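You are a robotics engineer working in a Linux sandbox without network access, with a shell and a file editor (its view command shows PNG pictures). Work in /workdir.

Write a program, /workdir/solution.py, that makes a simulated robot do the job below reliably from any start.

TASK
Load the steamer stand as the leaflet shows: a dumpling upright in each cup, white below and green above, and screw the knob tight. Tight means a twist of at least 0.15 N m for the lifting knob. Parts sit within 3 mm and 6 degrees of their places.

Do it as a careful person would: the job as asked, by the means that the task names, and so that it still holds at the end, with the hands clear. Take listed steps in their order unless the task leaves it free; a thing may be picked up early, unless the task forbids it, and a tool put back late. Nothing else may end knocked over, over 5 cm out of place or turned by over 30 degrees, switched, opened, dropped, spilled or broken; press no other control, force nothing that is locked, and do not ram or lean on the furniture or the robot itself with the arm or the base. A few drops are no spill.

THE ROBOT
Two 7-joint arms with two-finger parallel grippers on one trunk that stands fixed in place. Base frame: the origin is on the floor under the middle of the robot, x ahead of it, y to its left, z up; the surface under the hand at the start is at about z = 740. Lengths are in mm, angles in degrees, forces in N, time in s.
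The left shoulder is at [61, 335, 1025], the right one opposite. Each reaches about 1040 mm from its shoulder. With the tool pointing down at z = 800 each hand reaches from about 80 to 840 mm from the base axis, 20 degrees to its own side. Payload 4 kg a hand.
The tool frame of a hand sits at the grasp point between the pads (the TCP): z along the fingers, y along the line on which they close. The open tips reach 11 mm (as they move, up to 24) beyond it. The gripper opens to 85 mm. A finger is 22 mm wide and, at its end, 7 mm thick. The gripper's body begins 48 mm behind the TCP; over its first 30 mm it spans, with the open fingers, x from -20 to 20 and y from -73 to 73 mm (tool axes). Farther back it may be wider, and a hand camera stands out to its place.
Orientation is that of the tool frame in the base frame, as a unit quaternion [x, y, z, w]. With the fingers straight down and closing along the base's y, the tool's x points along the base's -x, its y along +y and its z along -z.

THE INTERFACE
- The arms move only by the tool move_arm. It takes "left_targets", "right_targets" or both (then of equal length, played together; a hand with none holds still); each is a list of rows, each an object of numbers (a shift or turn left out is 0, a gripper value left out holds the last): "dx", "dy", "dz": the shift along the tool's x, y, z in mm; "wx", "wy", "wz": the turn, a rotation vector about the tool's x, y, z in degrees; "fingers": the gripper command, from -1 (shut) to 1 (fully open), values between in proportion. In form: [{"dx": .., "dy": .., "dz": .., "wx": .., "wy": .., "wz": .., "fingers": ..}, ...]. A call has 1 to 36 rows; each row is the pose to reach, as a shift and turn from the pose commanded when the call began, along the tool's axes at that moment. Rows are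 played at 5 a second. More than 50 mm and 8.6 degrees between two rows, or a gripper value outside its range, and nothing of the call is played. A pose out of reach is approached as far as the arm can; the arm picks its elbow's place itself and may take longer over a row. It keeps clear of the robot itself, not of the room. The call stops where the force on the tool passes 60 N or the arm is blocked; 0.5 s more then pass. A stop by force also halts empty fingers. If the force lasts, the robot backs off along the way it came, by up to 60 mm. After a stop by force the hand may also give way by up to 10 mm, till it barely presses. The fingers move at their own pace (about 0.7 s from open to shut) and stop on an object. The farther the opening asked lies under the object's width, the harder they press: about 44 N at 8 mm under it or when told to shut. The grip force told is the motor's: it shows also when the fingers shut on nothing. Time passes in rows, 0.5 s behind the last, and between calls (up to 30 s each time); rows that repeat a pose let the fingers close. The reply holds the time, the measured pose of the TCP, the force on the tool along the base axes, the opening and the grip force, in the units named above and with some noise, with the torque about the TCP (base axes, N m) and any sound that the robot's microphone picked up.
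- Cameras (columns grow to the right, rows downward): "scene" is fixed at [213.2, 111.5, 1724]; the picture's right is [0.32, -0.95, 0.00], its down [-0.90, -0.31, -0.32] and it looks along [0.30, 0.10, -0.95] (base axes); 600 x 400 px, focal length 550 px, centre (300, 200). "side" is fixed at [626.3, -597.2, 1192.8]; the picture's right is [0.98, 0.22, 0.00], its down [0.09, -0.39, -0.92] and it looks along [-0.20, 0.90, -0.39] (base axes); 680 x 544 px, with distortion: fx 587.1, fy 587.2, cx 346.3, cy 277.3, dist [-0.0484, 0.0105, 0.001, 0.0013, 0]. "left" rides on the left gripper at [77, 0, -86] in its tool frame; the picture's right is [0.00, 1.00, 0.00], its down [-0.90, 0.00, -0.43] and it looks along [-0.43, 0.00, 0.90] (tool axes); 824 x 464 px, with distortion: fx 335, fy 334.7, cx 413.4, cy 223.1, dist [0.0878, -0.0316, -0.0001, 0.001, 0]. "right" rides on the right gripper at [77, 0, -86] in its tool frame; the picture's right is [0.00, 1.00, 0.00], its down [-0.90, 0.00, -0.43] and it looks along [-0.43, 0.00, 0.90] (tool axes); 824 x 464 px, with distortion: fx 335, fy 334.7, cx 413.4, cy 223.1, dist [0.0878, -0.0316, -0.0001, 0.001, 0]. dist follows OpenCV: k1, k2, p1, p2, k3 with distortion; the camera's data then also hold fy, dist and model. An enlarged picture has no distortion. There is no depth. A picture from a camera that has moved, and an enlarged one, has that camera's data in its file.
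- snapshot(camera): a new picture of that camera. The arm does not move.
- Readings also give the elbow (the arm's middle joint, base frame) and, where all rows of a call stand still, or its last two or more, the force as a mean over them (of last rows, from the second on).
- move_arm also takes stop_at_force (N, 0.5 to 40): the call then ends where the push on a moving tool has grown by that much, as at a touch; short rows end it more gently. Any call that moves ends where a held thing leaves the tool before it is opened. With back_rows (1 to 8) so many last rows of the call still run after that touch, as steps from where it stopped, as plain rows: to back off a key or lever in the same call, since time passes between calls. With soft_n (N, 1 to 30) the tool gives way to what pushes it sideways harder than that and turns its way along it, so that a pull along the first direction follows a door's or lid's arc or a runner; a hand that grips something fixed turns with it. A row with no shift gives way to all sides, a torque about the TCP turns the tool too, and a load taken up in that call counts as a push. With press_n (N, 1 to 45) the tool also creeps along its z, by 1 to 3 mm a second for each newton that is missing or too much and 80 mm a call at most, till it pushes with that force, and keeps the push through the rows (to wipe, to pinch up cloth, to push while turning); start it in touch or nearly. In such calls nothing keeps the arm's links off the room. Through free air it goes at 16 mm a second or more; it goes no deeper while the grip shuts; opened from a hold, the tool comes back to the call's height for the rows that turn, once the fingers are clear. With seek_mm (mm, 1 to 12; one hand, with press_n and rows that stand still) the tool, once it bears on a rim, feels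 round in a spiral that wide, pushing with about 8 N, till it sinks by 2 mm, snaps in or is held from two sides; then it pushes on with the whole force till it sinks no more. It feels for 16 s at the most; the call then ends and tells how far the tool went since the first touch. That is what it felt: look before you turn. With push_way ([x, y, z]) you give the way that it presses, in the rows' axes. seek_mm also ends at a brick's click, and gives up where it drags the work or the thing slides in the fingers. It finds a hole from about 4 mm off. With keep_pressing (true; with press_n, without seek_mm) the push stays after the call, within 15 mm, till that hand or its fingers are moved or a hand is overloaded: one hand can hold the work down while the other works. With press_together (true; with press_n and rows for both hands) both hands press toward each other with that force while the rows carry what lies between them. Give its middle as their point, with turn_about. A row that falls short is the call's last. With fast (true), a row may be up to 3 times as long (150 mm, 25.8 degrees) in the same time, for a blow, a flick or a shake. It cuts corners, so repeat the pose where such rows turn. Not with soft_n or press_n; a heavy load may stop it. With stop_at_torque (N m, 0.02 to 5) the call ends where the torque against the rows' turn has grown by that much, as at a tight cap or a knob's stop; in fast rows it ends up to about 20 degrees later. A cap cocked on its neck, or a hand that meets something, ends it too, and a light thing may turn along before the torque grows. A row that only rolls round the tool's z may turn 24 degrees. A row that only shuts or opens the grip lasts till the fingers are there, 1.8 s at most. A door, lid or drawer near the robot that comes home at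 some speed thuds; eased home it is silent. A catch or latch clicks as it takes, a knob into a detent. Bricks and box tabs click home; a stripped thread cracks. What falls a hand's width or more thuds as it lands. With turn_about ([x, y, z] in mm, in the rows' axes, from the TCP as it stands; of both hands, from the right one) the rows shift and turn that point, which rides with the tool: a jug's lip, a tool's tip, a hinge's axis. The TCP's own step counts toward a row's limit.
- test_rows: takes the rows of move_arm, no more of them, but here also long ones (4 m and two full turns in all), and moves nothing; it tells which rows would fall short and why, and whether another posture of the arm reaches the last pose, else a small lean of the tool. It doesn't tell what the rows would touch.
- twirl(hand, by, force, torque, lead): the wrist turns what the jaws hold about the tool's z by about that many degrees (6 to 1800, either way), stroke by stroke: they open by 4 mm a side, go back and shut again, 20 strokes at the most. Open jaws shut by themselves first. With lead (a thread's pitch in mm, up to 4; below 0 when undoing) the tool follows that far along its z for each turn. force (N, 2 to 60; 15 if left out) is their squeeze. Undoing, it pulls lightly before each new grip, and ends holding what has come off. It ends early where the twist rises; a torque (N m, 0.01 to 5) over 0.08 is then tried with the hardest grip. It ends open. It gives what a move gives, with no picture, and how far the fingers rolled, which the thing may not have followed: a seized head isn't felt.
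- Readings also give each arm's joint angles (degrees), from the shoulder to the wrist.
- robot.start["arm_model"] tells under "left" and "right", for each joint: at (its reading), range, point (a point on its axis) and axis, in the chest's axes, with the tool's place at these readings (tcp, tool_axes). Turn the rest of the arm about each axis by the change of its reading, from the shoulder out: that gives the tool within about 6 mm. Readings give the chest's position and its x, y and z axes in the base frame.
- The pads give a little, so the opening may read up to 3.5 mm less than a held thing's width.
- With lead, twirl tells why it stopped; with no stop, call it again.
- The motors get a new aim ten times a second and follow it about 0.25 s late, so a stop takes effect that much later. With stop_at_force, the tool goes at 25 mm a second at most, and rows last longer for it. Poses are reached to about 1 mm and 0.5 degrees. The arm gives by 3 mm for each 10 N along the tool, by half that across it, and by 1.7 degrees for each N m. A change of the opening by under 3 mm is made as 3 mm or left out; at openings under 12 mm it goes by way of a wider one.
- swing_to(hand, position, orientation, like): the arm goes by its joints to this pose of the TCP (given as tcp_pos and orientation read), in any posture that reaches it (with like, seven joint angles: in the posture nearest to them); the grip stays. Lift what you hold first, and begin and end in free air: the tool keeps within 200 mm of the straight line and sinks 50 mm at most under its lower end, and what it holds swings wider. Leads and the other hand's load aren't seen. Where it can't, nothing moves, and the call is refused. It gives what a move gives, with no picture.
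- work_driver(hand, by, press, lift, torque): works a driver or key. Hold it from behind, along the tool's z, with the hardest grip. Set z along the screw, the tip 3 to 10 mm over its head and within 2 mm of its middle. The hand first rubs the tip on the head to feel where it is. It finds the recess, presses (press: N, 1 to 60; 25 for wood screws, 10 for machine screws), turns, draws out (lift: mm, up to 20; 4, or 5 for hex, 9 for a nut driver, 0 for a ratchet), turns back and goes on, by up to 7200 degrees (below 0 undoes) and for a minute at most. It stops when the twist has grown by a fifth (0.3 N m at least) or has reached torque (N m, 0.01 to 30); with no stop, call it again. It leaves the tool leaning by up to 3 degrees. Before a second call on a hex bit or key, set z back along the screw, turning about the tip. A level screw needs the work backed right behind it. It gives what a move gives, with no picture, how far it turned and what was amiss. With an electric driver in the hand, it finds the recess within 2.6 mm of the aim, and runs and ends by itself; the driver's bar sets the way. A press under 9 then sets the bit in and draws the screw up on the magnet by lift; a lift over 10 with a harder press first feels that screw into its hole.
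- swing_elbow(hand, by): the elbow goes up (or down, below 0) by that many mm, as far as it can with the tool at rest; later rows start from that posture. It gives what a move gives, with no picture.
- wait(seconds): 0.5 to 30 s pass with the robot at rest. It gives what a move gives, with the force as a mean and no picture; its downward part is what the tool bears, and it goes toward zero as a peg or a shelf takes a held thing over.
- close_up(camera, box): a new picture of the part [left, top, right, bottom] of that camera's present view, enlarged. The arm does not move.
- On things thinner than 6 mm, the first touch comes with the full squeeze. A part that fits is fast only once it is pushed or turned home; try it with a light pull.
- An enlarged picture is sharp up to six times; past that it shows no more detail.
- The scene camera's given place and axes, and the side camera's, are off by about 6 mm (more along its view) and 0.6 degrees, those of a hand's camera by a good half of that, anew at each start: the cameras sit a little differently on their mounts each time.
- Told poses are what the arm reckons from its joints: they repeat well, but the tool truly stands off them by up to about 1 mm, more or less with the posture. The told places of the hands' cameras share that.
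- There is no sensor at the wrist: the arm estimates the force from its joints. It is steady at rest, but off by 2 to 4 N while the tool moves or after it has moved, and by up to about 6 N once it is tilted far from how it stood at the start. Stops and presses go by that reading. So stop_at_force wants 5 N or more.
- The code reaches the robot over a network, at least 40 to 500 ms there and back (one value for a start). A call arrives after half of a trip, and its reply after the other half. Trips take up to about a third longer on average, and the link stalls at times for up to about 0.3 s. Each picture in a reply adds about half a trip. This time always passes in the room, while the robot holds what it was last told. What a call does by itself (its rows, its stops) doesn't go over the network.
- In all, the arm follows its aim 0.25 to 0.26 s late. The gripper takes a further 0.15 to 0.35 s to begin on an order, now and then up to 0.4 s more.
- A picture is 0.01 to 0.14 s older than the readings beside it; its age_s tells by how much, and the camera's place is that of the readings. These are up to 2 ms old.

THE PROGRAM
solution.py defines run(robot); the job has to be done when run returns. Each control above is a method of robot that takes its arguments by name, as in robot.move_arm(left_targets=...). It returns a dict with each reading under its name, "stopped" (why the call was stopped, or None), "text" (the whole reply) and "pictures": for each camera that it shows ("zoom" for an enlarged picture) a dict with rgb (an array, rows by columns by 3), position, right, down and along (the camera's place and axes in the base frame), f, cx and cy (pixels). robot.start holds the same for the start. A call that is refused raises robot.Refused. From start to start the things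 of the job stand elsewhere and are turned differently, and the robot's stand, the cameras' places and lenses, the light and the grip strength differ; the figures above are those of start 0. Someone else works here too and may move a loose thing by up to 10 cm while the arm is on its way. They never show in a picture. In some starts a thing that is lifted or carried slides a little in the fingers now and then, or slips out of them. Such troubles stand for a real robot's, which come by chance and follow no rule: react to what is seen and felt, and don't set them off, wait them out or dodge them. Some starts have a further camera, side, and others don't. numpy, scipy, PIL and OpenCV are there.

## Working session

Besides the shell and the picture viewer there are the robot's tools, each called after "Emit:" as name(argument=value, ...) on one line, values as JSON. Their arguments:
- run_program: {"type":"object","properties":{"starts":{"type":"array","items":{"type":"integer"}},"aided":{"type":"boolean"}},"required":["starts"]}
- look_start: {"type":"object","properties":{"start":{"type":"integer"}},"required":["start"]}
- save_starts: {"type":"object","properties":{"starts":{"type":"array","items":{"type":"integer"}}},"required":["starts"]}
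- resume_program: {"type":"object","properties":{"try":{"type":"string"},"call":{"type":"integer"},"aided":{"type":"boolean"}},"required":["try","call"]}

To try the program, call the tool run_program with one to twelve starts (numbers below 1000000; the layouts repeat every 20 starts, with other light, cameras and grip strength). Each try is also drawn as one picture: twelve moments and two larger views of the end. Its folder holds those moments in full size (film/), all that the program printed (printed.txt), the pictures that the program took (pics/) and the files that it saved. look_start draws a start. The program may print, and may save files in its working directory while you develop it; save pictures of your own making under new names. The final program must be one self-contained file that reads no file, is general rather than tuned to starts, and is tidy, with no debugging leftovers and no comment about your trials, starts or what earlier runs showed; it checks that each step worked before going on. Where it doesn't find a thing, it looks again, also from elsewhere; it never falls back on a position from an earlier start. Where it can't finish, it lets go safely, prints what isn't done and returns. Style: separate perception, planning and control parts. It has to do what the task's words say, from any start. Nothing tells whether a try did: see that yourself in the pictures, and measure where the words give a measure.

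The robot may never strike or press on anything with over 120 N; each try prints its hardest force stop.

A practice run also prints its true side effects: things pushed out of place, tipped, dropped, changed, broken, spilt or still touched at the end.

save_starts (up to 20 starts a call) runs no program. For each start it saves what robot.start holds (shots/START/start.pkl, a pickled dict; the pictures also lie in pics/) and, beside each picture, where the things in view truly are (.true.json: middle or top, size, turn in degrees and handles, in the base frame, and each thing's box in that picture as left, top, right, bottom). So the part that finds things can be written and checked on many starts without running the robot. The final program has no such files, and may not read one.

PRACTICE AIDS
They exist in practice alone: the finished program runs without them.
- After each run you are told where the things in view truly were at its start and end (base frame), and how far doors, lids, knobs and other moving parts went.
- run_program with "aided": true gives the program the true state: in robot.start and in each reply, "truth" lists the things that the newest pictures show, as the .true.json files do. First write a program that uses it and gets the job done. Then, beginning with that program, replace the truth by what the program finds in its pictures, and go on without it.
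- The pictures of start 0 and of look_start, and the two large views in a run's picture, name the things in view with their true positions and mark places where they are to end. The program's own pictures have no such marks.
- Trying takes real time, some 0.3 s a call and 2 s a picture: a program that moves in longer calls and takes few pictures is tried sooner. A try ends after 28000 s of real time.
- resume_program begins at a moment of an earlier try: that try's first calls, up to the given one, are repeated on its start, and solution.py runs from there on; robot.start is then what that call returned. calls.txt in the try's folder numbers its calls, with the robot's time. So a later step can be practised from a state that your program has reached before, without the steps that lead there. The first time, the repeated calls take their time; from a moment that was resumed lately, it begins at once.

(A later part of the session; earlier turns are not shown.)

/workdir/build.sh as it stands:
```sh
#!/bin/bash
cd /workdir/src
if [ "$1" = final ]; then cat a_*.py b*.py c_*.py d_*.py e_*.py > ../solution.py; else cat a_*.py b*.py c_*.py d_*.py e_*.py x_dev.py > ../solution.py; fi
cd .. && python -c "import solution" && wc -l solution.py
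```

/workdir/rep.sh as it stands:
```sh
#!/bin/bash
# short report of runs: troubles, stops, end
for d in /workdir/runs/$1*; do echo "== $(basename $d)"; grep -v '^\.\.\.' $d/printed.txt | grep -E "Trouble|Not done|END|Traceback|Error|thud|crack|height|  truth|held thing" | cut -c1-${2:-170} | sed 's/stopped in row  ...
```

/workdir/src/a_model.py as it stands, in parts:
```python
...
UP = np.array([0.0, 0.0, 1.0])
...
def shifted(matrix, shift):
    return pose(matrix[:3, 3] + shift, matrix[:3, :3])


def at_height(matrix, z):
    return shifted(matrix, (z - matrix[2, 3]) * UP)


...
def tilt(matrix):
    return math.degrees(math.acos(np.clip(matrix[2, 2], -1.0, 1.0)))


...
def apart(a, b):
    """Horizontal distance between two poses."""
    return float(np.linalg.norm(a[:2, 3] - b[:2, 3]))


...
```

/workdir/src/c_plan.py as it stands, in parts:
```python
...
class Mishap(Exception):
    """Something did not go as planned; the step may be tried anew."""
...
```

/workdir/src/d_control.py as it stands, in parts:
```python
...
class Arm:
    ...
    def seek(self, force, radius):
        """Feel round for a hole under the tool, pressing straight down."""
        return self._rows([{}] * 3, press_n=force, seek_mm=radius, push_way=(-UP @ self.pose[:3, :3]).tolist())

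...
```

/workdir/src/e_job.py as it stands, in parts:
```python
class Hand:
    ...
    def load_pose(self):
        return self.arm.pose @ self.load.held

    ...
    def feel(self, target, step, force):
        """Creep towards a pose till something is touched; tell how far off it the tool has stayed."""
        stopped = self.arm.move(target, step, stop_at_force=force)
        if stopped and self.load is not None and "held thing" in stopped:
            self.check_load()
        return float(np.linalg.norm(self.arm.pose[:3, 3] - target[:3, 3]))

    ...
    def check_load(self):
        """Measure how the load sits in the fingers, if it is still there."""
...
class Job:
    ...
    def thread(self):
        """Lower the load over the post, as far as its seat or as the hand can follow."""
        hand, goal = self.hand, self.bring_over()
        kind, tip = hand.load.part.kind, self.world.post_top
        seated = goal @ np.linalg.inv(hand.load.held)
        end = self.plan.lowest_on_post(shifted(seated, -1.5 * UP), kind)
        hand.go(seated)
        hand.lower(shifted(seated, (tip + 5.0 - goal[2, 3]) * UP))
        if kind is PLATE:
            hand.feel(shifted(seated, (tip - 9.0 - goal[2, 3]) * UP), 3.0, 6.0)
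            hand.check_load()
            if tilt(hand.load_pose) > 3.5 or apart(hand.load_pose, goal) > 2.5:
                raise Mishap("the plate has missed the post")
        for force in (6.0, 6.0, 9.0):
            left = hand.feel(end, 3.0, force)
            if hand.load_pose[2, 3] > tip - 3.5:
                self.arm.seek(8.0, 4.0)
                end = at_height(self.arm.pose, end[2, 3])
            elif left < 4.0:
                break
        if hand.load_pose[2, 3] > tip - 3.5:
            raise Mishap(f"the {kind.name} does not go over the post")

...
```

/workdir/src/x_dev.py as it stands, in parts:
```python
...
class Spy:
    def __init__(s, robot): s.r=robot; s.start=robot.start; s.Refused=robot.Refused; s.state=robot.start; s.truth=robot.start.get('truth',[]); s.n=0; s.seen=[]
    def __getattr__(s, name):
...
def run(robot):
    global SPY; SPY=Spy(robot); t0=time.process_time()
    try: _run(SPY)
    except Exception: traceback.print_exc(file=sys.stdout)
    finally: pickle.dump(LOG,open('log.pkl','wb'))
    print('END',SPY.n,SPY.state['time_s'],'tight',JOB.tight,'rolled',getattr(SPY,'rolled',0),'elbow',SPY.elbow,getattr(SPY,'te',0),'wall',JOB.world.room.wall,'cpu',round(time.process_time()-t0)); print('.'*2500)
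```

Emit:
run_program(starts=[1,2,3,4,5,6], aided=true)

```text
start 1: the program ran to its end; ended at 1 s after 1 calls; force stops 0; side effects: none; picture: runs/021_start1/film.png
truly, at the start (base frame, mm): steamer stand middle [502.0, 265.0, 793.0], turned -92.0 degrees; short sleeve middle [352.0, 309.0, 758.0], turned -83.0 degrees; steamer plate middle [443.0, 500.0, 751.0], turned -87.0 degrees; white potato dumpling middle [584.0, 539.0, 763.0], turned -90.0 degrees; white potato dumpling middle [584.0, 483.0, 763.0], turned -53.0 degrees; white potato dumpling middle [584.0, 427.0, 763.0], turned -16.0 degrees; white potato dumpling middle [584.0, 371.0, 763.0], turned 21.0 degrees; long sleeve middle [359.0, 252.0, 765.0], turned -83.0 degrees; steamer plate middle [422.0, 54.0, 751.0], turned -86.0 degrees; green potato dumpling middle [584.0, 159.0, 763.0], turned -90.0 degrees; green potato dumpling middle [584.0, 103.0, 763.0], turned -53.0 degrees; green potato dumpling middle [584.0, 47.0, 763.0], turned -16.0 degrees; green potato dumpling middle [584.0, -9.0, 763.0], turned 21.0 degrees; lifting knob middle [366.0, 194.0, 773.0], turned -83.0 degrees; carrying handle middle [410.0, -541.0, 786.0], turned -90.0 degrees; tiffin carrier middle [545.0, -520.0, 827.0], turned -90.0 degrees
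truly, at the end (base frame, mm): steamer stand middle [502.0, 265.0, 793.0], turned -92.0 degrees; short sleeve middle [352.0, 309.0, 758.0], turned -83.0 degrees; steamer plate middle [443.0, 500.0, 751.0], turned -87.0 degrees; white potato dumpling middle [584.0, 539.0, 763.0], turned -90.0 degrees; white potato dumpling middle [584.0, 483.0, 763.0], turned -53.0 degrees; white potato dumpling middle [584.0, 427.0, 763.0], turned -16.0 degrees; white potato dumpling middle [584.0, 371.0, 763.0], turned 21.0 degrees; long sleeve middle [359.0, 252.0, 765.0], turned -83.0 degrees; steamer plate middle [422.0, 54.0, 751.0], turned -86.0 degrees; green potato dumpling middle [584.0, 159.0, 763.0], turned -90.0 degrees; green potato dumpling middle [584.0, 103.0, 763.0], turned -53.0 degrees; green potato dumpling middle [584.0, 47.0, 763.0], turned -16.0 degrees; green potato dumpling middle [584.0, -9.0, 763.0], turned 21.0 degrees; lifting knob middle [366.0, 194.0, 773.0], turned -83.0 degrees; carrying handle middle [410.0, -541.0, 786.0], turned -90.0 degrees; tiffin carrier middle [545.0, -520.0, 827.0], turned -90.0 degrees
.................................................................................................................................................................................................................................................................................................................................................................................................................................................................................................................................................................................................................................................................................................................................................................................................................................................................................................................................................................................................................................................................................................................................................................................................................................................................................................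..................................................................................................................................................................................................................................................................................................................................................................................................................................................................................................................................................................................................................................................................................................................................................................................................................................................................................................................................................................................................................................................................................................................................................................................................................................................................................................

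start 2: the program ran to its end; ended at 4 s after 1 calls; force stops 0; side effects: none; picture: runs/021_start2/film.png
truly, at the start (base frame, mm): steamer stand middle [443.0, 217.0, 793.0], turned -90.0 degrees; short sleeve middle [281.0, 288.0, 758.0], turned -80.0 degrees; steamer plate middle [311.0, 441.0, 751.0], turned -86.0 degrees; white potato dumpling middle [464.0, 494.0, 763.0], turned -89.0 degrees; white potato dumpling middle [465.0, 438.0, 763.0], turned -52.0 degrees; white potato dumpling middle [466.0, 382.0, 763.0], turned -15.0 degrees; white potato dumpling middle [466.0, 326.0, 763.0], turned 22.0 degrees; long sleeve middle [291.0, 231.0, 765.0], turned -80.0 degrees; steamer plate middle [312.0, 21.0, 751.0], turned -96.0 degrees; green potato dumpling middle [469.0, 82.0, 763.0], turned -90.0 degrees; green potato dumpling middle [469.0, 26.0, 763.0], turned -53.0 degrees; green potato dumpling middle [469.0, -30.0, 763.0], turned -16.0 degrees; green potato dumpling middle [469.0, -86.0, 763.0], turned 21.0 degrees; lifting knob middle [301.0, 174.0, 773.0], turned -80.0 degrees; green dumpling board middle [469.0, -2.0, 744.0], turned -90.0 degrees; white dumpling board middle [465.0, 410.0, 744.0], turned -89.0 degrees
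truly, at the end (base frame, mm): steamer stand middle [443.0, 217.0, 793.0], turned -90.0 degrees; short sleeve middle [281.0, 288.0, 758.0], turned -80.0 degrees; steamer plate middle [311.0, 441.0, 751.0], turned -86.0 degrees; white potato dumpling middle [464.0, 494.0, 763.0], turned -89.0 degrees; white potato dumpling middle [465.0, 438.0, 763.0], turned -52.0 degrees; white potato dumpling middle [466.0, 382.0, 763.0], turned -15.0 degrees; white potato dumpling middle [466.0, 326.0, 763.0], turned 22.0 degrees; long sleeve middle [291.0, 231.0, 765.0], turned -80.0 degrees; steamer plate middle [312.0, 21.0, 751.0], turned -96.0 degrees; green potato dumpling middle [469.0, 82.0, 763.0], turned -90.0 degrees; green potato dumpling middle [469.0, 26.0, 763.0], turned -53.0 degrees; green potato dumpling middle [469.0, -30.0, 763.0], turned -16.0 degrees; green potato dumpling middle [469.0, -86.0, 763.0], turned 21.0 degrees; lifting knob middle [301.0, 174.0, 773.0], turned -80.0 degrees; tiffin leaflet middle [649.0, -570.0, 873.0], turned -90.0 degrees; white dumpling board middle [465.0, 410.0, 744.0], turned -89.0 degrees
.............................................................................................................................................................................................................................................................................................................................................................................................................................................................................................................................................................................................................................................................................................................................................................................................................................................................................................................................................................................................................................................................................................................................................................................................................................................................................................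......................................................................................................................................................................................................................................................................................................................................................................................................................................................................................................................................................................................................................................................................................................................................................................................................................................................................................................................................................................................................................................................................................................................................................................................................................................................................................................

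start 3: the program ran to its end; ended at 4 s after 1 calls; force stops 0; side effects: none; picture: runs/021_start3/film.png
truly, at the start (base frame, mm): steamer stand middle [506.0, 166.0, 793.0], turned -92.0 degrees; short sleeve middle [298.0, 219.0, 758.0], turned -77.0 degrees; steamer plate middle [351.0, 404.0, 751.0], turned -90.0 degrees; white potato dumpling middle [532.0, 453.0, 763.0], turned -86.0 degrees; white potato dumpling middle [536.0, 397.0, 763.0], turned -49.0 degrees; white potato dumpling middle [540.0, 341.0, 763.0], turned -12.0 degrees; white potato dumpling middle [544.0, 285.0, 763.0], turned 25.0 degrees; long sleeve middle [310.0, 163.0, 765.0], turned -77.0 degrees; steamer plate middle [370.0, -68.0, 751.0], turned -95.0 degrees; green potato dumpling middle [540.0, 56.0, 763.0], turned -92.0 degrees; green potato dumpling middle [538.0, 0.0, 763.0], turned -55.0 degrees; green potato dumpling middle [536.0, -55.0, 763.0], turned -18.0 degrees; green potato dumpling middle [535.0, -111.0, 763.0], turned 19.0 degrees; lifting knob middle [323.0, 106.0, 773.0], turned -77.0 degrees; white dumpling board middle [538.0, 369.0, 744.0], turned -86.0 degrees; green dumpling board middle [537.0, -28.0, 744.0], turned -92.0 degrees
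truly, at the end (base frame, mm): steamer stand middle [506.0, 166.0, 793.0], turned -92.0 degrees; short sleeve middle [298.0, 219.0, 758.0], turned -77.0 degrees; steamer plate middle [351.0, 404.0, 751.0], turned -90.0 degrees; white potato dumpling middle [532.0, 453.0, 763.0], turned -86.0 degrees; white potato dumpling middle [536.0, 397.0, 763.0], turned -49.0 degrees; white potato dumpling middle [540.0, 341.0, 763.0], turned -12.0 degrees; white potato dumpling middle [544.0, 285.0, 763.0], turned 25.0 degrees; long sleeve middle [310.0, 163.0, 765.0], turned -77.0 degrees; steamer plate middle [370.0, -68.0, 751.0], turned -95.0 degrees; green potato dumpling middle [540.0, 56.0, 763.0], turned -92.0 degrees; green potato dumpling middle [538.0, 0.0, 763.0], turned -55.0 degrees; green potato dumpling middle [536.0, -55.0, 763.0], turned -18.0 degrees; green potato dumpling middle [535.0, -111.0, 763.0], turned 19.0 degrees; lifting knob middle [323.0, 106.0, 773.0], turned -77.0 degrees; tiffin lid middle [518.0, -448.0, 749.0], turned -90.0 degrees; ribbed tin middle [360.0, -440.0, 764.0], turned -90.0 degrees
.........................................................................................................................................................................................................................................................................................................................................................................................................................................................................................................................................................................................................................................................................................................................................................................................................................................................................................................................................................................................................................................................................................................................................................................................................................................................................................................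..........................................................................................................................................................................................................................................................................................................................................................................................................................................................................................................................................................................................................................................................................................................................................................................................................................................................................................................................................................................................................................................................................................................................................................................................................................................................................................

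start 4: the program ran to its end; ended at 4 s after 1 calls; force stops 0; side effects: none; picture: runs/021_start4/film.png
truly, at the start (base frame, mm): steamer stand middle [535.0, 165.0, 793.0], turned -90.0 degrees; short sleeve middle [361.0, 158.0, 758.0], turned -95.0 degrees; steamer plate middle [411.0, 391.0, 751.0], turned -103.0 degrees; white potato dumpling middle [573.0, 470.0, 763.0], turned -90.0 degrees; white potato dumpling middle [573.0, 414.0, 763.0], turned -53.0 degrees; white potato dumpling middle [572.0, 358.0, 763.0], turned -16.0 degrees; white potato dumpling middle [572.0, 302.0, 763.0], turned 21.0 degrees; long sleeve middle [356.0, 100.0, 765.0], turned -95.0 degrees; steamer plate middle [400.0, -91.0, 751.0], turned -90.0 degrees; green potato dumpling middle [585.0, 17.0, 763.0], turned -99.0 degrees; green potato dumpling middle [577.0, -38.0, 763.0], turned -62.0 degrees; green potato dumpling middle [568.0, -94.0, 763.0], turned -25.0 degrees; green potato dumpling middle [559.0, -149.0, 763.0], turned 12.0 degrees; lifting knob middle [350.0, 43.0, 773.0], turned -95.0 degrees; peg board middle [356.0, 100.0, 750.0], turned -95.0 degrees; green dumpling board middle [572.0, -66.0, 744.0], turned -99.0 degrees
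truly, at the end (base frame, mm): steamer stand middle [535.0, 165.0, 793.0], turned -90.0 degrees; short sleeve middle [361.0, 158.0, 758.0], turned -95.0 degrees; steamer plate middle [411.0, 391.0, 751.0], turned -103.0 degrees; white potato dumpling middle [573.0, 470.0, 763.0], turned -90.0 degrees; white potato dumpling middle [573.0, 414.0, 763.0], turned -53.0 degrees; white potato dumpling middle [572.0, 358.0, 763.0], turned -16.0 degrees; white potato dumpling middle [572.0, 302.0, 763.0], turned 21.0 degrees; long sleeve middle [356.0, 100.0, 765.0], turned -95.0 degrees; steamer plate middle [400.0, -91.0, 751.0], turned -90.0 degrees; green potato dumpling middle [585.0, 17.0, 763.0], turned -99.0 degrees; green potato dumpling middle [577.0, -38.0, 763.0], turned -62.0 degrees; green potato dumpling middle [568.0, -94.0, 763.0], turned -25.0 degrees; green potato dumpling middle [559.0, -149.0, 763.0], turned 12.0 degrees; lifting knob middle [350.0, 43.0, 773.0], turned -95.0 degrees; ribbed tin middle [410.0, -440.0, 764.0], turned -90.0 degrees; tiffin lid middle [568.0, -448.0, 749.0], turned -90.0 degrees
.......................................................................................................................................................................................................................................................................................................................................................................................................................................................................................................................................................................................................................................................................................................................................................................................................................................................................................................................................................................................................................................................................................................................................................................................................................................................................................................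............................................................................................................................................................................................................................................................................................................................................................................................................................................................................................................................................................................................................................................................................................................................................................................................................................................................................................................................................................................................................................................................................................................................................................................................................................................................................................

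start 5: the program ran to its end; ended at 4 s after 1 calls; force stops 0; side effects: none; picture: runs/021_start5/film.png
truly, at the start (base frame, mm): steamer stand middle [408.0, 161.0, 793.0], turned 88.0 degrees; short sleeve middle [247.0, 234.0, 758.0], turned -89.0 degrees; steamer plate middle [323.0, 385.0, 751.0], turned 83.0 degrees; white potato dumpling middle [484.0, 439.0, 763.0], turned -90.0 degrees; white potato dumpling middle [484.0, 383.0, 763.0], turned -53.0 degrees; white potato dumpling middle [484.0, 327.0, 763.0], turned -16.0 degrees; white potato dumpling middle [484.0, 271.0, 763.0], turned 21.0 degrees; long sleeve middle [248.0, 176.0, 765.0], turned -89.0 degrees; steamer plate middle [322.0, -59.0, 751.0], turned -165.0 degrees; green potato dumpling middle [484.0, 59.0, 763.0], turned -90.0 degrees; green potato dumpling middle [484.0, 3.0, 763.0], turned -53.0 degrees; green potato dumpling middle [484.0, -53.0, 763.0], turned -16.0 degrees; green potato dumpling middle [484.0, -109.0, 763.0], turned 21.0 degrees; lifting knob middle [248.0, 118.0, 773.0], turned -89.0 degrees; green dumpling board middle [484.0, -25.0, 744.0], turned -90.0 degrees; white dumpling board middle [484.0, 355.0, 744.0], turned -90.0 degrees
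truly, at the end (base frame, mm): steamer stand middle [408.0, 161.0, 793.0], turned 88.0 degrees; short sleeve middle [247.0, 234.0, 758.0], turned -89.0 degrees; steamer plate middle [323.0, 385.0, 751.0], turned 83.0 degrees; white potato dumpling middle [484.0, 439.0, 763.0], turned -90.0 degrees; white potato dumpling middle [484.0, 383.0, 763.0], turned -53.0 degrees; white potato dumpling middle [484.0, 327.0, 763.0], turned -16.0 degrees; white potato dumpling middle [484.0, 271.0, 763.0], turned 21.0 degrees; long sleeve middle [248.0, 176.0, 765.0], turned -89.0 degrees; steamer plate middle [322.0, -59.0, 751.0], turned -165.0 degrees; green potato dumpling middle [484.0, 59.0, 763.0], turned -90.0 degrees; green potato dumpling middle [484.0, 3.0, 763.0], turned -53.0 degrees; green potato dumpling middle [484.0, -53.0, 763.0], turned -16.0 degrees; green potato dumpling middle [484.0, -109.0, 763.0], turned 21.0 degrees; lifting knob middle [248.0, 118.0, 773.0], turned -89.0 degrees; white dumpling board middle [484.0, 355.0, 744.0], turned -90.0 degrees; tiffin lid middle [468.0, -448.0, 749.0], turned -90.0 degrees
.................................................................................................................................................................................................................................................................................................................................................................................................................................................................................................................................................................................................................................................................................................................................................................................................................................................................................................................................................................................................................................................................................................................................................................................................................................................................................................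..................................................................................................................................................................................................................................................................................................................................................................................................................................................................................................................................................................................................................................................................................................................................................................................................................................................................................................................................................................................................................................................................................................................................................................................................................................................................................................

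start 6: the program ran to its end; ended at 4 s after 1 calls; force stops 0; side effects: none; picture: runs/021_start6/film.png
truly, at the start (base frame, mm): steamer stand middle [488.0, 165.0, 793.0], turned -91.0 degrees; short sleeve middle [380.0, 225.0, 758.0], turned -91.0 degrees; steamer plate middle [369.0, 398.0, 751.0], turned -94.0 degrees; white potato dumpling middle [518.0, 472.0, 763.0], turned -90.0 degrees; white potato dumpling middle [518.0, 416.0, 763.0], turned -53.0 degrees; white potato dumpling middle [519.0, 360.0, 763.0], turned -16.0 degrees; white potato dumpling middle [519.0, 304.0, 763.0], turned 21.0 degrees; long sleeve middle [379.0, 167.0, 765.0], turned -91.0 degrees; steamer plate middle [395.0, -56.0, 751.0], turned -91.0 degrees; green potato dumpling middle [534.0, 59.0, 763.0], turned -90.0 degrees; green potato dumpling middle [534.0, 3.0, 763.0], turned -53.0 degrees; green potato dumpling middle [534.0, -53.0, 763.0], turned -16.0 degrees; green potato dumpling middle [534.0, -109.0, 763.0], turned 21.0 degrees; lifting knob middle [378.0, 109.0, 773.0], turned -91.0 degrees; white dumpling board middle [518.0, 388.0, 744.0], turned -90.0 degrees; green dumpling board middle [534.0, -25.0, 744.0], turned -90.0 degrees
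truly, at the end (base frame, mm): steamer stand middle [488.0, 165.0, 793.0], turned -91.0 degrees; short sleeve middle [380.0, 225.0, 758.0], turned -91.0 degrees; steamer plate middle [369.0, 398.0, 751.0], turned -94.0 degrees; white potato dumpling middle [518.0, 472.0, 763.0], turned -90.0 degrees; white potato dumpling middle [518.0, 416.0, 763.0], turned -53.0 degrees; white potato dumpling middle [519.0, 360.0, 763.0], turned -16.0 degrees; white potato dumpling middle [519.0, 304.0, 763.0], turned 21.0 degrees; long sleeve middle [379.0, 167.0, 765.0], turned -91.0 degrees; steamer plate middle [395.0, -56.0, 751.0], turned -91.0 degrees; green potato dumpling middle [534.0, 59.0, 763.0], turned -90.0 degrees; green potato dumpling middle [534.0, 3.0, 763.0], turned -53.0 degrees; green potato dumpling middle [534.0, -53.0, 763.0], turned -16.0 degrees; green potato dumpling middle [534.0, -109.0, 763.0], turned 21.0 degrees; lifting knob middle [378.0, 109.0, 773.0], turned -91.0 degrees; tiffin lid middle [518.0, -448.0, 749.0], turned -90.0 degrees; ribbed tin middle [360.0, -440.0, 764.0], turned -90.0 degrees
.........................................................................................................................................................................................................................................................................................................................................................................................................................................................................................................................................................................................................................................................................................................................................................................................................................................................................................................................................................................................................................................................................................................................................................................................................................................................................................................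..........................................................................................................................................................................................................................................................................................................................................................................................................................................................................................................................................................................................................................................................................................................................................................................................................................................................................................................................................................................................................................................................................................................................................................................................................................................................................................
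```

```bash
cd /workdir; ./rep.sh 021
```

```text
== 021_start1
Traceback (most recent call last):
TypeError: '>' not supported between instances of 'float' and 'function'
END 1 1.2 tight False rolled <function Spy.__getattr__.<locals>.call at 0x7fba17503c40> elbow <function Spy.__getattr__.<locals>.call at 0x7fba0191f7e0> <function Spy.__g
== 021_start2
Traceback (most recent call last):
TypeError: '>' not supported between instances of 'float' and 'function'
END 1 3.8 tight False rolled <function Spy.__getattr__.<locals>.call at 0x7f09906c7d80> elbow <function Spy.__getattr__.<locals>.call at 0x7f09904c37e0> <function Spy.__g
== 021_start3
Traceback (most recent call last):
TypeError: '>' not supported between instances of 'float' and 'function'
END 1 3.5 tight False rolled <function Spy.__getattr__.<locals>.call at 0x7f6da82f3d80> elbow <function Spy.__getattr__.<locals>.call at 0x7f6da7fd77e0> <function Spy.__g
== 021_start4
Traceback (most recent call last):
TypeError: '>' not supported between instances of 'float' and 'function'
END 1 3.5 tight False rolled <function Spy.__getattr__.<locals>.call at 0x7f9ca5813d80> elbow <function Spy.__getattr__.<locals>.call at 0x7f9ca560f7e0> <function Spy.__g
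== 021_start5
Traceback (most recent call last):
TypeError: '>' not supported between instances of 'float' and 'function'
END 1 3.8 tight False rolled <function Spy.__getattr__.<locals>.call at 0x7f694f9fbd80> elbow <function Spy.__getattr__.<locals>.call at 0x7f694f7f77e0> <function Spy.__g
== 021_start6
Traceback (most recent call last):
TypeError: '>' not supported between instances of 'float' and 'function'
END 1 3.5 tight False rolled <function Spy.__getattr__.<locals>.call at 0x7fcfef5fbd80> elbow <function Spy.__getattr__.<locals>.call at 0x7fcfef3f77e0> <function Spy.__g
```

```bash
cd /workdir && sed -i "s/s.n=0; s.seen=\[\]/s.n=0; s.elbow=0; s.rolled=0; s.te=0/" src/x_dev.py && ./build.sh && python -m pyflakes solution.py 2>&1 | head
```

```text
1623 solution.py
python3.13: No module named pyflakes
```

Emit:
run_program(starts=[4], aided=true)

```text
start 4: the program ran to its end; ended at 935 s after 394 calls; force stops 0; side effects: none; picture: runs/022_start4/film.png
truly, at the start (base frame, mm): steamer stand middle [535.0, 165.0, 793.0], turned -90.0 degrees; short sleeve middle [361.0, 158.0, 758.0], turned -95.0 degrees; steamer plate middle [411.0, 391.0, 751.0], turned -103.0 degrees; white potato dumpling middle [573.0, 470.0, 763.0], turned -90.0 degrees; white potato dumpling middle [573.0, 414.0, 763.0], turned -53.0 degrees; white potato dumpling middle [572.0, 358.0, 763.0], turned -16.0 degrees; white potato dumpling middle [572.0, 302.0, 763.0], turned 21.0 degrees; long sleeve middle [356.0, 100.0, 765.0], turned -95.0 degrees; steamer plate middle [400.0, -91.0, 751.0], turned -90.0 degrees; green potato dumpling middle [585.0, 17.0, 763.0], turned -99.0 degrees; green potato dumpling middle [577.0, -38.0, 763.0],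 turned -62.0 degrees; green potato dumpling middle [568.0, -94.0, 763.0], turned -25.0 degrees; green potato dumpling middle [559.0, -149.0, 763.0], turned 12.0 degrees; lifting knob middle [350.0, 43.0, 773.0], turned -95.0 degrees; peg board middle [356.0, 100.0, 750.0], turned -95.0 degrees; green dumpling board middle [572.0, -66.0, 744.0], turned -99.0 degrees
truly, at the end (base frame, mm): steamer stand middle [535.0, 165.0, 793.0], turned -91.0 degrees; short sleeve middle [535.0, 165.0, 762.0], turned -71.0 degrees; steamer plate middle [535.0, 166.0, 783.0], turned -91.0 degrees; white potato dumpling middle [570.0, 199.0, 790.0], turned 29.0 degrees; white potato dumpling middle [501.0, 133.0, 790.0], turned 52.0 degrees; white potato dumpling middle [502.0, 201.0, 790.0], turned -121.0 degrees; white potato dumpling middle [570.0, 132.0, 790.0], turned 33.0 degrees; long sleeve middle [535.0, 166.0, 802.0], turned 9.0 degrees; steamer plate middle [535.0, 166.0, 830.0], turned -91.0 degrees; green potato dumpling middle [570.0, 131.0, 837.0], turned -85.0 degrees; green potato dumpling middle [502.0, 199.0, 837.0], turned -48.0 degrees; green potato dumpling middle [502.0, 132.0, 837.0], turned 81.0 degrees; green potato dumpling middle [570.0, 199.0, 837.0], turned 101.0 degrees; lifting knob middle [535.0, 165.0, 857.0], turned -86.0 degrees; peg board middle [356.0, 100.0, 750.0], turned -95.0 degrees; steamer stand leaflet middle [745.0, 126.0, 873.0], turned -89.0 degrees
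................................................................................................................................................................................................................................................................................................................................................................................................................................................................................................................................................................................................................................................................................................................................................................................................................................................................................................................................................................................................................................................................................................................................................................................................................................................................................................................................................................................................................................................................................................................................................................................................................................................................................................................................................................................................................................................................................................................................................................................................................................................................................................................................................................................................................................................................................................................................................................................................................................................................................................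...................................................................................................
```

```bash
cd /workdir; ./rep.sh 022 220
```

```text
== 022_start4
        truth sh[361,158,758,0]
        truth sh[361,158,758,0]
Trouble: the plate has missed the post.
Trouble: the plate has missed the post.
     #394 height knob 2 [534.9 166.2 830.5] err [ 0.1  1.1 -1.5] tilt 0.5/0
END 394 935.0 tight True rolled 2169.0 elbow 381.9 327.0 wall 513.0 cpu 29
```

```bash
cd /workdir && grep -B7 -A3 "missed the post" runs/022_start4/printed.txt | cut -c1-200; tail -22 runs/022_start4/printed.txt | cut -c1-200 | grep -v '^\.\.\.'
```

```text
     #185 standing long sleeve sight<seated s=0.65 err [0.  0.8 0.5] tilt 0.1/0
The long sleeve is in place.
     #189 plate sight<locate [0.5 0. ] err [ 0.3  0.8 -0.4] tilt 0.2/0
     #194 plate check_load<take [1.7 1.2] err [0.2 0.3 0.3] tilt 0.9/1
     #197 plate sight<check_stand [0.7 0.1] err [ 1.1  0.3 -0. ] tilt 0.1/0
     #199 plate check_load<bring_over [0.5 0.3] err [0.2 0.2 0.2] tilt 0.3/0
     #202 plate check_load<thread [4.9 3.4] err [-0.3  0.7 -0.3] tilt 3.6/3
Trouble: the plate has missed the post.
     #205 plate sight<check_stand [0.5 0.1] err [ 1.2 -0.   0.2] tilt 0.1/0
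     #207 plate check_load<bring_over [5.8 3.2] err [-0.8  0.7 -0.2] tilt 3.2/3
     #212 plate check_load<thread [5.6 3.5] err [0.2 0.3 0.2] tilt 4.0/4
Trouble: the plate has missed the post.
     #215 plate sight<check_stand [0.4 0.1] err [ 1.1 -0.   0.2] tilt 0.1/0
     #217 plate check_load<bring_over [5.3 3.5] err [0.2 0.9 0.2] tilt 3.5/4
     #222 plate check_load<thread [4.4 2.8] err [-0.2  0.6 -0.1] tilt 3.3/3
     #303 standing green dumpling sight<locate s=0.83 err [ 0.6  0.5 -0. ] tilt 0.0/0
     #305 standing green dumpling sight<locate s=0.71 err [ 0.4 -0.1 -0. ] tilt 0.0/0
     #313 held green dumpling s=0.65 w=35.2 f=2.2 slid [0. 0. 0.] 0.0 err [0.1 0.  0.7] tilt 0.2/0
     #315 plate sight<check_stand [0.7 0.3] err [0.3 0.5 0.2] tilt 0.1/0
     #316 held green dumpling s=0.57 w=35.2 f=2.1 slid [0. 0. 0.] 0.0 err [ 0.2 -0.   1.5] tilt 0.3/0
     #321 plate sight<check_stand [0.2 0.5] err [ 0.3 -0.3  0.4] tilt 0.1/0
     #321 cup seated<inspect s=0.76 off [0. 0.] err [-0.1  0.   0.3] tilt 0.0/0
The green dumpling is in place.
     #325 standing knob sight<locate s=0.80 err [ 0.4 -0.2 -0. ] tilt 0.0/0
     #327 standing knob sight<locate s=0.83 err [ 0.4 -0.4 -0. ] tilt 0.0/0
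     #331 held knob s=0.86 w=31.6 f=27.0 slid [0.  0.3 0.1] 0.2 err [-0.4  0.  -0.2] tilt 0.2/0
     #333 plate sight<check_stand [0.6 0.2] err [-0.2 -0.1  0.3] tilt 0.4/0
     #334 held knob s=0.86 w=31.6 f=27.4 slid [-0.7  0.3  0.2] 0.0 err [-0.4  0.6 -0.3] tilt 0.2/0
   #336 t=625.2 move_arm stop: stopped in row 6 (left hand): the force on the tool changed by as much | None | tcp [534.9, 165.6, 898.8] w 31.6 f 27.0 F [0.2, -0.9, -0.5]
     #339 plate sight<check_stand [0.4 0.1] err [-0.1  0.7  0.2] tilt 0.2/0
     #340 standing knob sight<seated s=0.79 err [0.3 0.3 0.3] tilt 0.5/0
The knob is in place.
     #345 plate sight<check_stand [0.4 0.3] err [0.1 0.9 0.2] tilt 0.1/0
   #389 t=918.7 twirl stop: the twist at the wrist rose to the torque asked for | None | tcp [535.0, 165.6, 893.4] w 46.8 f 0.1 F [3.0, 1.5, 1.0]
     #394 height knob 2 [534.9 166.2 830.5] err [ 0.1  1.1 -1.5] tilt 0.5/0
END 394 935.0 tight True rolled 2169.0 elbow 381.9 327.0 wall 513.0 cpu 29
```

```bash
cd /workdir && python - <<'EOF'
p='src/e_job.py'; s=open(p).read()
s=s.replace('''            hand.feel(shifted(seated, (tip - 9.0 - goal[2, 3]) * UP), 3.0, 6.0)
            hand.check_load()
            if tilt(hand.load_pose) > 3.5 or apart(hand.load_pose, goal) > 2.5:
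                raise Mishap("the plate has missed the post")
''','''            hand.feel(shifted(seated, (tip - 14.0 - goal[2, 3]) * UP), 3.0, 9.0)
            hand.check_load()
            if hand.load_pose[2, 3] > tip - 4.0 or apart(hand.load_pose, goal) > 3.0:
                raise Mishap("the plate has missed the post")
''')
s=s.replace('''            left = hand.feel(end, 3.0, force)
            if hand.load_pose[2, 3] > tip - 3.5:
                self.arm.seek(8.0, 4.0)
                end = at_height(self.arm.pose, end[2, 3])
''','''            left = hand.feel(at_height(self.arm.pose, end[2, 3]), 3.0, force)
            if hand.load_pose[2, 3] > tip - 3.5:
                self.arm.seek(8.0, 4.0)
''')
open(p,'w').write(s)
p='src/x_dev.py'; s=open(p).read()
s=s.replace("print('.'*2500)","print(' '*2500+'.')")
open(p,'w').write(s)
EOF
./build.sh
```

```text
1622 solution.py
```

Emit:
run_program(starts=[1,2,3,5,6,7,9,10], aided=true)

```text
start 1: the program ran to its end; ended at 944 s after 366 calls; force stops 0; side effects: none; picture: runs/023_start1/film.png
truly, at the start (base frame, mm): steamer stand middle [502.0, 265.0, 793.0], turned -92.0 degrees; short sleeve middle [352.0, 309.0, 758.0], turned -83.0 degrees; steamer plate middle [443.0, 500.0, 751.0], turned -87.0 degrees; white potato dumpling middle [584.0, 539.0, 763.0], turned -90.0 degrees; white potato dumpling middle [584.0, 483.0, 763.0], turned -53.0 degrees; white potato dumpling middle [584.0, 427.0, 763.0], turned -16.0 degrees; white potato dumpling middle [584.0, 371.0, 763.0], turned 21.0 degrees; long sleeve middle [359.0, 252.0, 765.0], turned -83.0 degrees; steamer plate middle [422.0, 54.0, 751.0], turned -86.0 degrees; green potato dumpling middle [584.0, 159.0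, 763.0], turned -90.0 degrees; green potato dumpling middle [584.0, 103.0, 763.0], turned -53.0 degrees; green potato dumpling middle [584.0, 47.0, 763.0], turned -16.0 degrees; green potato dumpling middle [584.0, -9.0, 763.0], turned 21.0 degrees; lifting knob middle [366.0, 194.0, 773.0], turned -83.0 degrees; carrying handle middle [410.0, -541.0, 786.0], turned -90.0 degrees; tiffin carrier middle [545.0, -520.0, 827.0], turned -90.0 degrees
truly, at the end (base frame, mm): steamer stand middle [503.0, 265.0, 793.0], turned -93.0 degrees; short sleeve middle [503.0, 265.0, 762.0], turned -110.0 degrees; steamer plate middle [503.0, 265.0, 783.0], turned -92.0 degrees; white potato dumpling middle [470.0, 300.0, 790.0], turned -47.0 degrees; white potato dumpling middle [536.0, 229.0, 790.0], turned -159.0 degrees; white potato dumpling middle [467.0, 231.0, 790.0], turned -31.0 degrees; white potato dumpling middle [538.0, 297.0, 790.0], turned 2.0 degrees; long sleeve middle [503.0, 265.0, 802.0], turned 6.0 degrees; steamer plate middle [503.0, 265.0, 830.0], turned -92.0 degrees; green potato dumpling middle [536.0, 230.0, 837.0], turned -76.0 degrees; green potato dumpling middle [470.0, 300.0, 837.0], turned -39.0 degrees; green potato dumpling middle [468.0, 231.0, 837.0], turned 88.0 degrees; green potato dumpling middle [538.0, 297.0, 837.0], turned 92.0 degrees; lifting knob middle [503.0, 265.0, 857.0], turned -108.0 degrees; peg board middle [359.0, 251.0, 750.0], turned -83.0 degrees; carrying handle middle [410.0, -541.0, 786.0], turned -90.0 degrees
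                                                                                                                                                                                                                                                                                                                                                                                                                                                                                                                                                                                                                                                                                                                                                                                                                                                                                                                                                                                                                                                                                                                                                                                                                                                                                                                                                                                                                                                                                                                                                                                                                                                                                                                                                                                                                                                                                                                                                                                                                                                                                                                                                                                                                                                                                                                                                                                                                                                                                                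                                                                                                  .

start 2: the program ran to its end; ended at 953 s after 376 calls; force stops 0; side effects: none; picture: runs/023_start2/film.png
truly, at the start (base frame, mm): steamer stand middle [443.0, 217.0, 793.0], turned -90.0 degrees; short sleeve middle [281.0, 288.0, 758.0], turned -80.0 degrees; steamer plate middle [311.0, 441.0, 751.0], turned -86.0 degrees; white potato dumpling middle [464.0, 494.0, 763.0], turned -89.0 degrees; white potato dumpling middle [465.0, 438.0, 763.0], turned -52.0 degrees; white potato dumpling middle [466.0, 382.0, 763.0], turned -15.0 degrees; white potato dumpling middle [466.0, 326.0, 763.0], turned 22.0 degrees; long sleeve middle [291.0, 231.0, 765.0], turned -80.0 degrees; steamer plate middle [312.0, 21.0, 751.0], turned -96.0 degrees; green potato dumpling middle [469.0, 82.0, 763.0], turned -90.0 degrees; green potato dumpling middle [469.0, 26.0, 763.0], turned -53.0 degrees; green potato dumpling middle [469.0, -30.0, 763.0], turned -16.0 degrees; green potato dumpling middle [469.0, -86.0, 763.0], turned 21.0 degrees; lifting knob middle [301.0, 174.0, 773.0], turned -80.0 degrees; green dumpling board middle [469.0, -2.0, 744.0], turned -90.0 degrees; white dumpling board middle [465.0, 410.0, 744.0], turned -89.0 degrees
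truly, at the end (base frame, mm): steamer stand middle [443.0, 217.0, 793.0], turned -90.0 degrees; short sleeve middle [442.0, 217.0, 762.0], turned 140.0 degrees; steamer plate middle [443.0, 217.0, 783.0], turned -90.0 degrees; white potato dumpling middle [477.0, 251.0, 790.0], turned 46.0 degrees; white potato dumpling middle [409.0, 183.0, 790.0], turned -66.0 degrees; white potato dumpling middle [409.0, 251.0, 790.0], turned -120.0 degrees; white potato dumpling middle [476.0, 183.0, 790.0], turned -97.0 degrees; long sleeve middle [443.0, 216.0, 802.0], turned 39.0 degrees; steamer plate middle [443.0, 217.0, 830.0], turned -89.0 degrees; green potato dumpling middle [478.0, 184.0, 837.0], turned -74.0 degrees; green potato dumpling middle [409.0, 250.0, 837.0], turned -36.0 degrees; green potato dumpling middle [409.0, 184.0, 837.0], turned 91.0 degrees; green potato dumpling middle [476.0, 252.0, 837.0], turned 112.0 degrees; lifting knob middle [443.0, 217.0, 857.0], turned -99.0 degrees; peg board middle [291.0, 231.0, 750.0], turned -80.0 degrees; steamer stand leaflet middle [634.0, 209.0, 873.0], turned -91.0 degrees
                                                                                                                                                                                                                                                                                                                                                                                                                                                                                                                                                                                                                                                                                                                                                                                                                                                                                                                                                                                                                                                                                                                                                                                                                                                                                               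                                                                                                                                                                                                                                                                                                                                                                                                                                                                                                                                                                                                                                                                                                                                                                                                                                                                                                                                                                                                                                                                                                                                                                                                                                                                                                   .

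start 3: the program ran to its end; ended at 858 s after 373 calls; force stops 0; side effects: none; picture: runs/023_start3/film.png
truly, at the start (base frame, mm): steamer stand middle [506.0, 166.0, 793.0], turned -92.0 degrees; short sleeve middle [298.0, 219.0, 758.0], turned -77.0 degrees; steamer plate middle [351.0, 404.0, 751.0], turned -90.0 degrees; white potato dumpling middle [532.0, 453.0, 763.0], turned -86.0 degrees; white potato dumpling middle [536.0, 397.0, 763.0], turned -49.0 degrees; white potato dumpling middle [540.0, 341.0, 763.0], turned -12.0 degrees; white potato dumpling middle [544.0, 285.0, 763.0], turned 25.0 degrees; long sleeve middle [310.0, 163.0, 765.0], turned -77.0 degrees; steamer plate middle [370.0, -68.0, 751.0], turned -95.0 degrees; green potato dumpling middle [540.0, 56.0, 763.0], turned -92.0 degrees; green potato dumpling middle [538.0, 0.0, 763.0], turned -55.0 degrees; green potato dumpling middle [536.0, -55.0, 763.0], turned -18.0 degrees; green potato dumpling middle [535.0, -111.0, 763.0], turned 19.0 degrees; lifting knob middle [323.0, 106.0, 773.0], turned -77.0 degrees; white dumpling board middle [538.0, 369.0, 744.0], turned -86.0 degrees; green dumpling board middle [537.0, -28.0, 744.0], turned -92.0 degrees
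truly, at the end (base frame, mm): steamer stand middle [506.0, 166.0, 793.0], turned -94.0 degrees; short sleeve middle [506.0, 165.0, 762.0], turned 23.0 degrees; steamer plate middle [507.0, 166.0, 783.0], turned -91.0 degrees; white potato dumpling middle [540.0, 132.0, 790.0], turned -72.0 degrees; white potato dumpling middle [473.0, 201.0, 790.0], turned -153.0 degrees; white potato dumpling middle [540.0, 199.0, 790.0], turned -29.0 degrees; white potato dumpling middle [472.0, 133.0, 790.0], turned 9.0 degrees; long sleeve middle [506.0, 166.0, 802.0], turned -140.0 degrees; steamer plate middle [506.0, 165.0, 830.0], turned -90.0 degrees; green potato dumpling middle [541.0, 132.0, 837.0], turned -62.0 degrees; green potato dumpling middle [473.0, 200.0, 837.0], turned -41.0 degrees; green potato dumpling middle [473.0, 132.0, 837.0], turned 87.0 degrees; green potato dumpling middle [541.0, 200.0, 837.0], turned 107.0 degrees; lifting knob middle [506.0, 166.0, 857.0], turned -73.0 degrees; steamer stand leaflet middle [699.0, 156.0, 873.0], turned -90.0 degrees; peg board middle [310.0, 163.0, 750.0], turned -77.0 degrees
                                                                                                                                                                                                                                                                                                                                                                                                                                                                                                                                                                                                                                                                                                                                                                                                                                                                                                                                                                                                                                                                                                                                                                                                                                                                                               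                                                                                                                                                                                                                                                                                                                                                                                                                                                                                                                                                                                                                                                                                                                                                                                                                                                                                                                                                                                                                                                                                                                                                                                                                                                                                                   .

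start 5: the program ran to its end; ended at 511 s after 236 calls; force stops 0; side effects: st white broken; st white broken; picture: runs/023_start5/film.png
truly, at the start (base frame, mm): steamer stand middle [408.0, 161.0, 793.0], turned 88.0 degrees; short sleeve middle [247.0, 234.0, 758.0], turned -89.0 degrees; steamer plate middle [323.0, 385.0, 751.0], turned 83.0 degrees; white potato dumpling middle [484.0, 439.0, 763.0], turned -90.0 degrees; white potato dumpling middle [484.0, 383.0, 763.0], turned -53.0 degrees; white potato dumpling middle [484.0, 327.0, 763.0], turned -16.0 degrees; white potato dumpling middle [484.0, 271.0, 763.0], turned 21.0 degrees; long sleeve middle [248.0, 176.0, 765.0], turned -89.0 degrees; steamer plate middle [322.0, -59.0, 751.0], turned -165.0 degrees; green potato dumpling middle [484.0, 59.0, 763.0], turned -90.0 degrees; green potato dumpling middle [484.0, 3.0, 763.0], turned -53.0 degrees; green potato dumpling middle [484.0, -53.0, 763.0], turned -16.0 degrees; green potato dumpling middle [484.0, -109.0, 763.0], turned 21.0 degrees; lifting knob middle [248.0, 118.0, 773.0], turned -89.0 degrees; green dumpling board middle [484.0, -25.0, 744.0], turned -90.0 degrees; white dumpling board middle [484.0, 355.0, 744.0], turned -90.0 degrees
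truly, at the end (base frame, mm): steamer stand middle [408.0, 161.0, 793.0], turned 88.0 degrees; short sleeve middle [407.0, 160.0, 762.0], turned -73.0 degrees; steamer plate middle [407.0, 161.0, 783.0], turned 91.0 degrees; white potato dumpling middle [441.0, 195.0, 790.0], turned 45.0 degrees; white potato dumpling middle [373.0, 126.0, 790.0], turned -67.0 degrees; white potato dumpling middle [373.0, 195.0, 790.0], turned 0.0 degrees; white potato dumpling middle [441.0, 127.0, 790.0], turned -84.0 degrees; long sleeve middle [301.0, 155.0, 750.0], turned -105.0 degrees; steamer plate middle [322.0, -59.0, 751.0], turned -165.0 degrees; green potato dumpling middle [484.0, 59.0, 763.0], turned -90.0 degrees; green potato dumpling middle [484.0, 3.0, 763.0], turned -53.0 degrees; green potato dumpling middle [484.0, -53.0, 763.0], turned -16.0 degrees; green potato dumpling middle [484.0, -109.0, 763.0], turned 21.0 degrees; lifting knob middle [248.0, 118.0, 773.0], turned -89.0 degrees; quartered tin middle [475.0, -275.0, 764.0], turned -90.0 degrees; three well tin middle [310.0, -265.0, 764.0], turned -90.0 degrees
                                                                                                                                                                                                                                                                                                                                                                                                                                                                                                                                                                                                                                                                                                                                                                                                                                                                                                                                                                                                                                                                                                                                                                                                                                                                                                    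                                                                                                                                                                                                                                                                                                                                                                                                                                                                                                                                                                                                                                                                                                                                                                                                                                                                                                                                                                                                                                                                                                                                                                                                                                                                                              .

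start 6: the program ran to its end; ended at 885 s after 372 calls; force stops 0; side effects: none; picture: runs/023_start6/film.png
truly, at the start (base frame, mm): steamer stand middle [488.0, 165.0, 793.0], turned -91.0 degrees; short sleeve middle [380.0, 225.0, 758.0], turned -91.0 degrees; steamer plate middle [369.0, 398.0, 751.0], turned -94.0 degrees; white potato dumpling middle [518.0, 472.0, 763.0], turned -90.0 degrees; white potato dumpling middle [518.0, 416.0, 763.0], turned -53.0 degrees; white potato dumpling middle [519.0, 360.0, 763.0], turned -16.0 degrees; white potato dumpling middle [519.0, 304.0, 763.0], turned 21.0 degrees; long sleeve middle [379.0, 167.0, 765.0], turned -91.0 degrees; steamer plate middle [395.0, -56.0, 751.0], turned -91.0 degrees; green potato dumpling middle [534.0, 59.0, 763.0], turned -90.0 degrees; green potato dumpling middle [534.0, 3.0, 763.0], turned -53.0 degrees; green potato dumpling middle [534.0, -53.0, 763.0], turned -16.0 degrees; green potato dumpling middle [534.0, -109.0, 763.0], turned 21.0 degrees; lifting knob middle [378.0, 109.0, 773.0], turned -91.0 degrees; white dumpling board middle [518.0, 388.0, 744.0], turned -90.0 degrees; green dumpling board middle [534.0, -25.0, 744.0], turned -90.0 degrees
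truly, at the end (base frame, mm): steamer stand middle [488.0, 165.0, 793.0], turned -91.0 degrees; short sleeve middle [489.0, 165.0, 762.0], turned -92.0 degrees; steamer plate middle [489.0, 166.0, 783.0], turned -90.0 degrees; white potato dumpling middle [522.0, 199.0, 790.0], turned 30.0 degrees; white potato dumpling middle [454.0, 132.0, 790.0], turned 53.0 degrees; white potato dumpling middle [454.0, 200.0, 790.0], turned -120.0 degrees; white potato dumpling middle [521.0, 131.0, 790.0], turned 35.0 degrees; long sleeve middle [488.0, 166.0, 802.0], turned -91.0 degrees; steamer plate middle [488.0, 166.0, 830.0], turned -91.0 degrees; green potato dumpling middle [521.0, 132.0, 837.0], turned -75.0 degrees; green potato dumpling middle [455.0, 201.0, 837.0], turned -37.0 degrees; green potato dumpling middle [453.0, 133.0, 837.0], turned 90.0 degrees; green potato dumpling middle [522.0, 200.0, 837.0], turned 112.0 degrees; lifting knob middle [488.0, 165.0, 857.0], turned -141.0 degrees; peg board middle [379.0, 167.0, 750.0], turned -91.0 degrees; steamer stand leaflet middle [691.0, 132.0, 873.0], turned -89.0 degrees
                                                                                                                                                                                                                                                                                                                                                                                                                                                                                                                                                                                                                                                                                                                                                                                                                                                                                                                                                                                                                                                                                                                                                                                                                                                                                               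                                                                                                                                                                                                                                                                                                                                                                                                                                                                                                                                                                                                                                                                                                                                                                                                                                                                                                                                                                                                                                                                                                                                                                                                                                                                                                   .

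start 7: the program ran to its end; ended at 920 s after 373 calls; force stops 0; side effects: none; picture: runs/023_start7/film.png
truly, at the start (base frame, mm): steamer stand middle [565.0, 265.0, 793.0], turned -92.0 degrees; short sleeve middle [383.0, 314.0, 758.0], turned -84.0 degrees; steamer plate middle [416.0, 451.0, 751.0], turned -92.0 degrees; white potato dumpling middle [583.0, 560.0, 763.0], turned -93.0 degrees; white potato dumpling middle [580.0, 504.0, 763.0], turned -56.0 degrees; white potato dumpling middle [577.0, 448.0, 763.0], turned -19.0 degrees; white potato dumpling middle [574.0, 392.0, 763.0], turned 18.0 degrees; long sleeve middle [389.0, 256.0, 765.0], turned -84.0 degrees; steamer plate middle [430.0, 47.0, 751.0], turned -89.0 degrees; green potato dumpling middle [587.0, 133.0, 763.0], turned -94.0 degrees; green potato dumpling middle [583.0, 77.0, 763.0], turned -57.0 degrees; green potato dumpling middle [579.0, 21.0, 763.0], turned -20.0 degrees; green potato dumpling middle [574.0, -35.0, 763.0], turned 17.0 degrees; lifting knob middle [396.0, 198.0, 773.0], turned -84.0 degrees; three well tin middle [410.0, -165.0, 764.0], turned -90.0 degrees; green dumpling board middle [581.0, 49.0, 744.0], turned -94.0 degrees
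truly, at the end (base frame, mm): steamer stand middle [565.0, 265.0, 793.0], turned -92.0 degrees; short sleeve middle [565.0, 265.0, 762.0], turned -106.0 degrees; steamer plate middle [565.0, 265.0, 783.0], turned -90.0 degrees; white potato dumpling middle [599.0, 300.0, 790.0], turned 29.0 degrees; white potato dumpling middle [530.0, 232.0, 790.0], turned -71.0 degrees; white potato dumpling middle [530.0, 300.0, 790.0], turned -121.0 degrees; white potato dumpling middle [599.0, 231.0, 790.0], turned -89.0 degrees; long sleeve middle [565.0, 265.0, 802.0], turned -38.0 degrees; steamer plate middle [565.0, 265.0, 830.0], turned -91.0 degrees; green potato dumpling middle [598.0, 231.0, 837.0], turned -80.0 degrees; green potato dumpling middle [530.0, 300.0, 837.0], turned -42.0 degrees; green potato dumpling middle [531.0, 234.0, 837.0], turned 86.0 degrees; green potato dumpling middle [599.0, 300.0, 837.0], turned 90.0 degrees; lifting knob middle [565.0, 265.0, 857.0], turned -107.0 degrees; steamer stand leaflet middle [746.0, 269.0, 873.0], turned -91.0 degrees; peg board middle [389.0, 256.0, 750.0], turned -84.0 degrees
                                                                                                                                                                                                                                                                                                                                                                                                                                                                                                                                                                                                                                                                                                                                                                                                                                                                                                                                                                                                                                                                                                                                                                                                                                                                                             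                                                                                                                                                                                                                                                                                                                                                                                                                                                                                                                                                                                                                                                                                                                                                                                                                                                                                                                                                                                                                                                                                                                                                                                                                                                                                                     .

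start 9: the program ran to its end; ended at 1158 s after 539 calls; force stops 0; side effects: none; picture: runs/023_start9/film.png
truly, at the start (base frame, mm): steamer stand middle [535.0, 165.0, 793.0], turned -90.0 degrees; short sleeve middle [379.0, 220.0, 758.0], turned -72.0 degrees; steamer plate middle [404.0, 379.0, 751.0], turned -89.0 degrees; white potato dumpling middle [581.0, 467.0, 763.0], turned -95.0 degrees; white potato dumpling middle [576.0, 411.0, 763.0], turned -58.0 degrees; white potato dumpling middle [571.0, 355.0, 763.0], turned -21.0 degrees; white potato dumpling middle [566.0, 299.0, 763.0], turned 16.0 degrees; long sleeve middle [397.0, 165.0, 765.0], turned -72.0 degrees; steamer plate middle [411.0, -73.0, 751.0], turned -84.0 degrees; green potato dumpling middle [584.0, 59.0, 763.0], turned -90.0 degrees; green potato dumpling middle [584.0, 3.0, 763.0], turned -53.0 degrees; green potato dumpling middle [584.0, -53.0, 763.0], turned -16.0 degrees; green potato dumpling middle [584.0, -109.0, 763.0], turned 21.0 degrees; lifting knob middle [415.0, 109.0, 773.0], turned -72.0 degrees; green dumpling board middle [584.0, -25.0, 744.0], turned -90.0 degrees; white dumpling board middle [574.0, 383.0, 744.0], turned -95.0 degrees
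truly, at the end (base frame, mm): steamer stand middle [529.0, 177.0, 793.0], turned -90.0 degrees; short sleeve middle [528.0, 178.0, 762.0], turned -78.0 degrees; steamer plate middle [528.0, 177.0, 783.0], turned -91.0 degrees; white potato dumpling middle [561.0, 213.0, 790.0], turned 39.0 degrees; white potato dumpling middle [493.0, 144.0, 790.0], turned 48.0 degrees; white potato dumpling middle [493.0, 212.0, 790.0], turned -125.0 degrees; white potato dumpling middle [561.0, 144.0, 790.0], turned -74.0 degrees; long sleeve middle [529.0, 177.0, 802.0], turned -88.0 degrees; steamer plate middle [529.0, 177.0, 830.0], turned -88.0 degrees; green potato dumpling middle [564.0, 146.0, 837.0], turned -76.0 degrees; green potato dumpling middle [495.0, 210.0, 837.0], turned -36.0 degrees; green potato dumpling middle [496.0, 144.0, 837.0], turned 90.0 degrees; green potato dumpling middle [561.0, 214.0, 837.0], turned 111.0 degrees; lifting knob middle [529.0, 177.0, 857.0], turned -110.0 degrees; peg board middle [397.0, 166.0, 750.0], turned -72.0 degrees; steamer stand leaflet middle [733.0, 151.0, 873.0], turned -91.0 degrees
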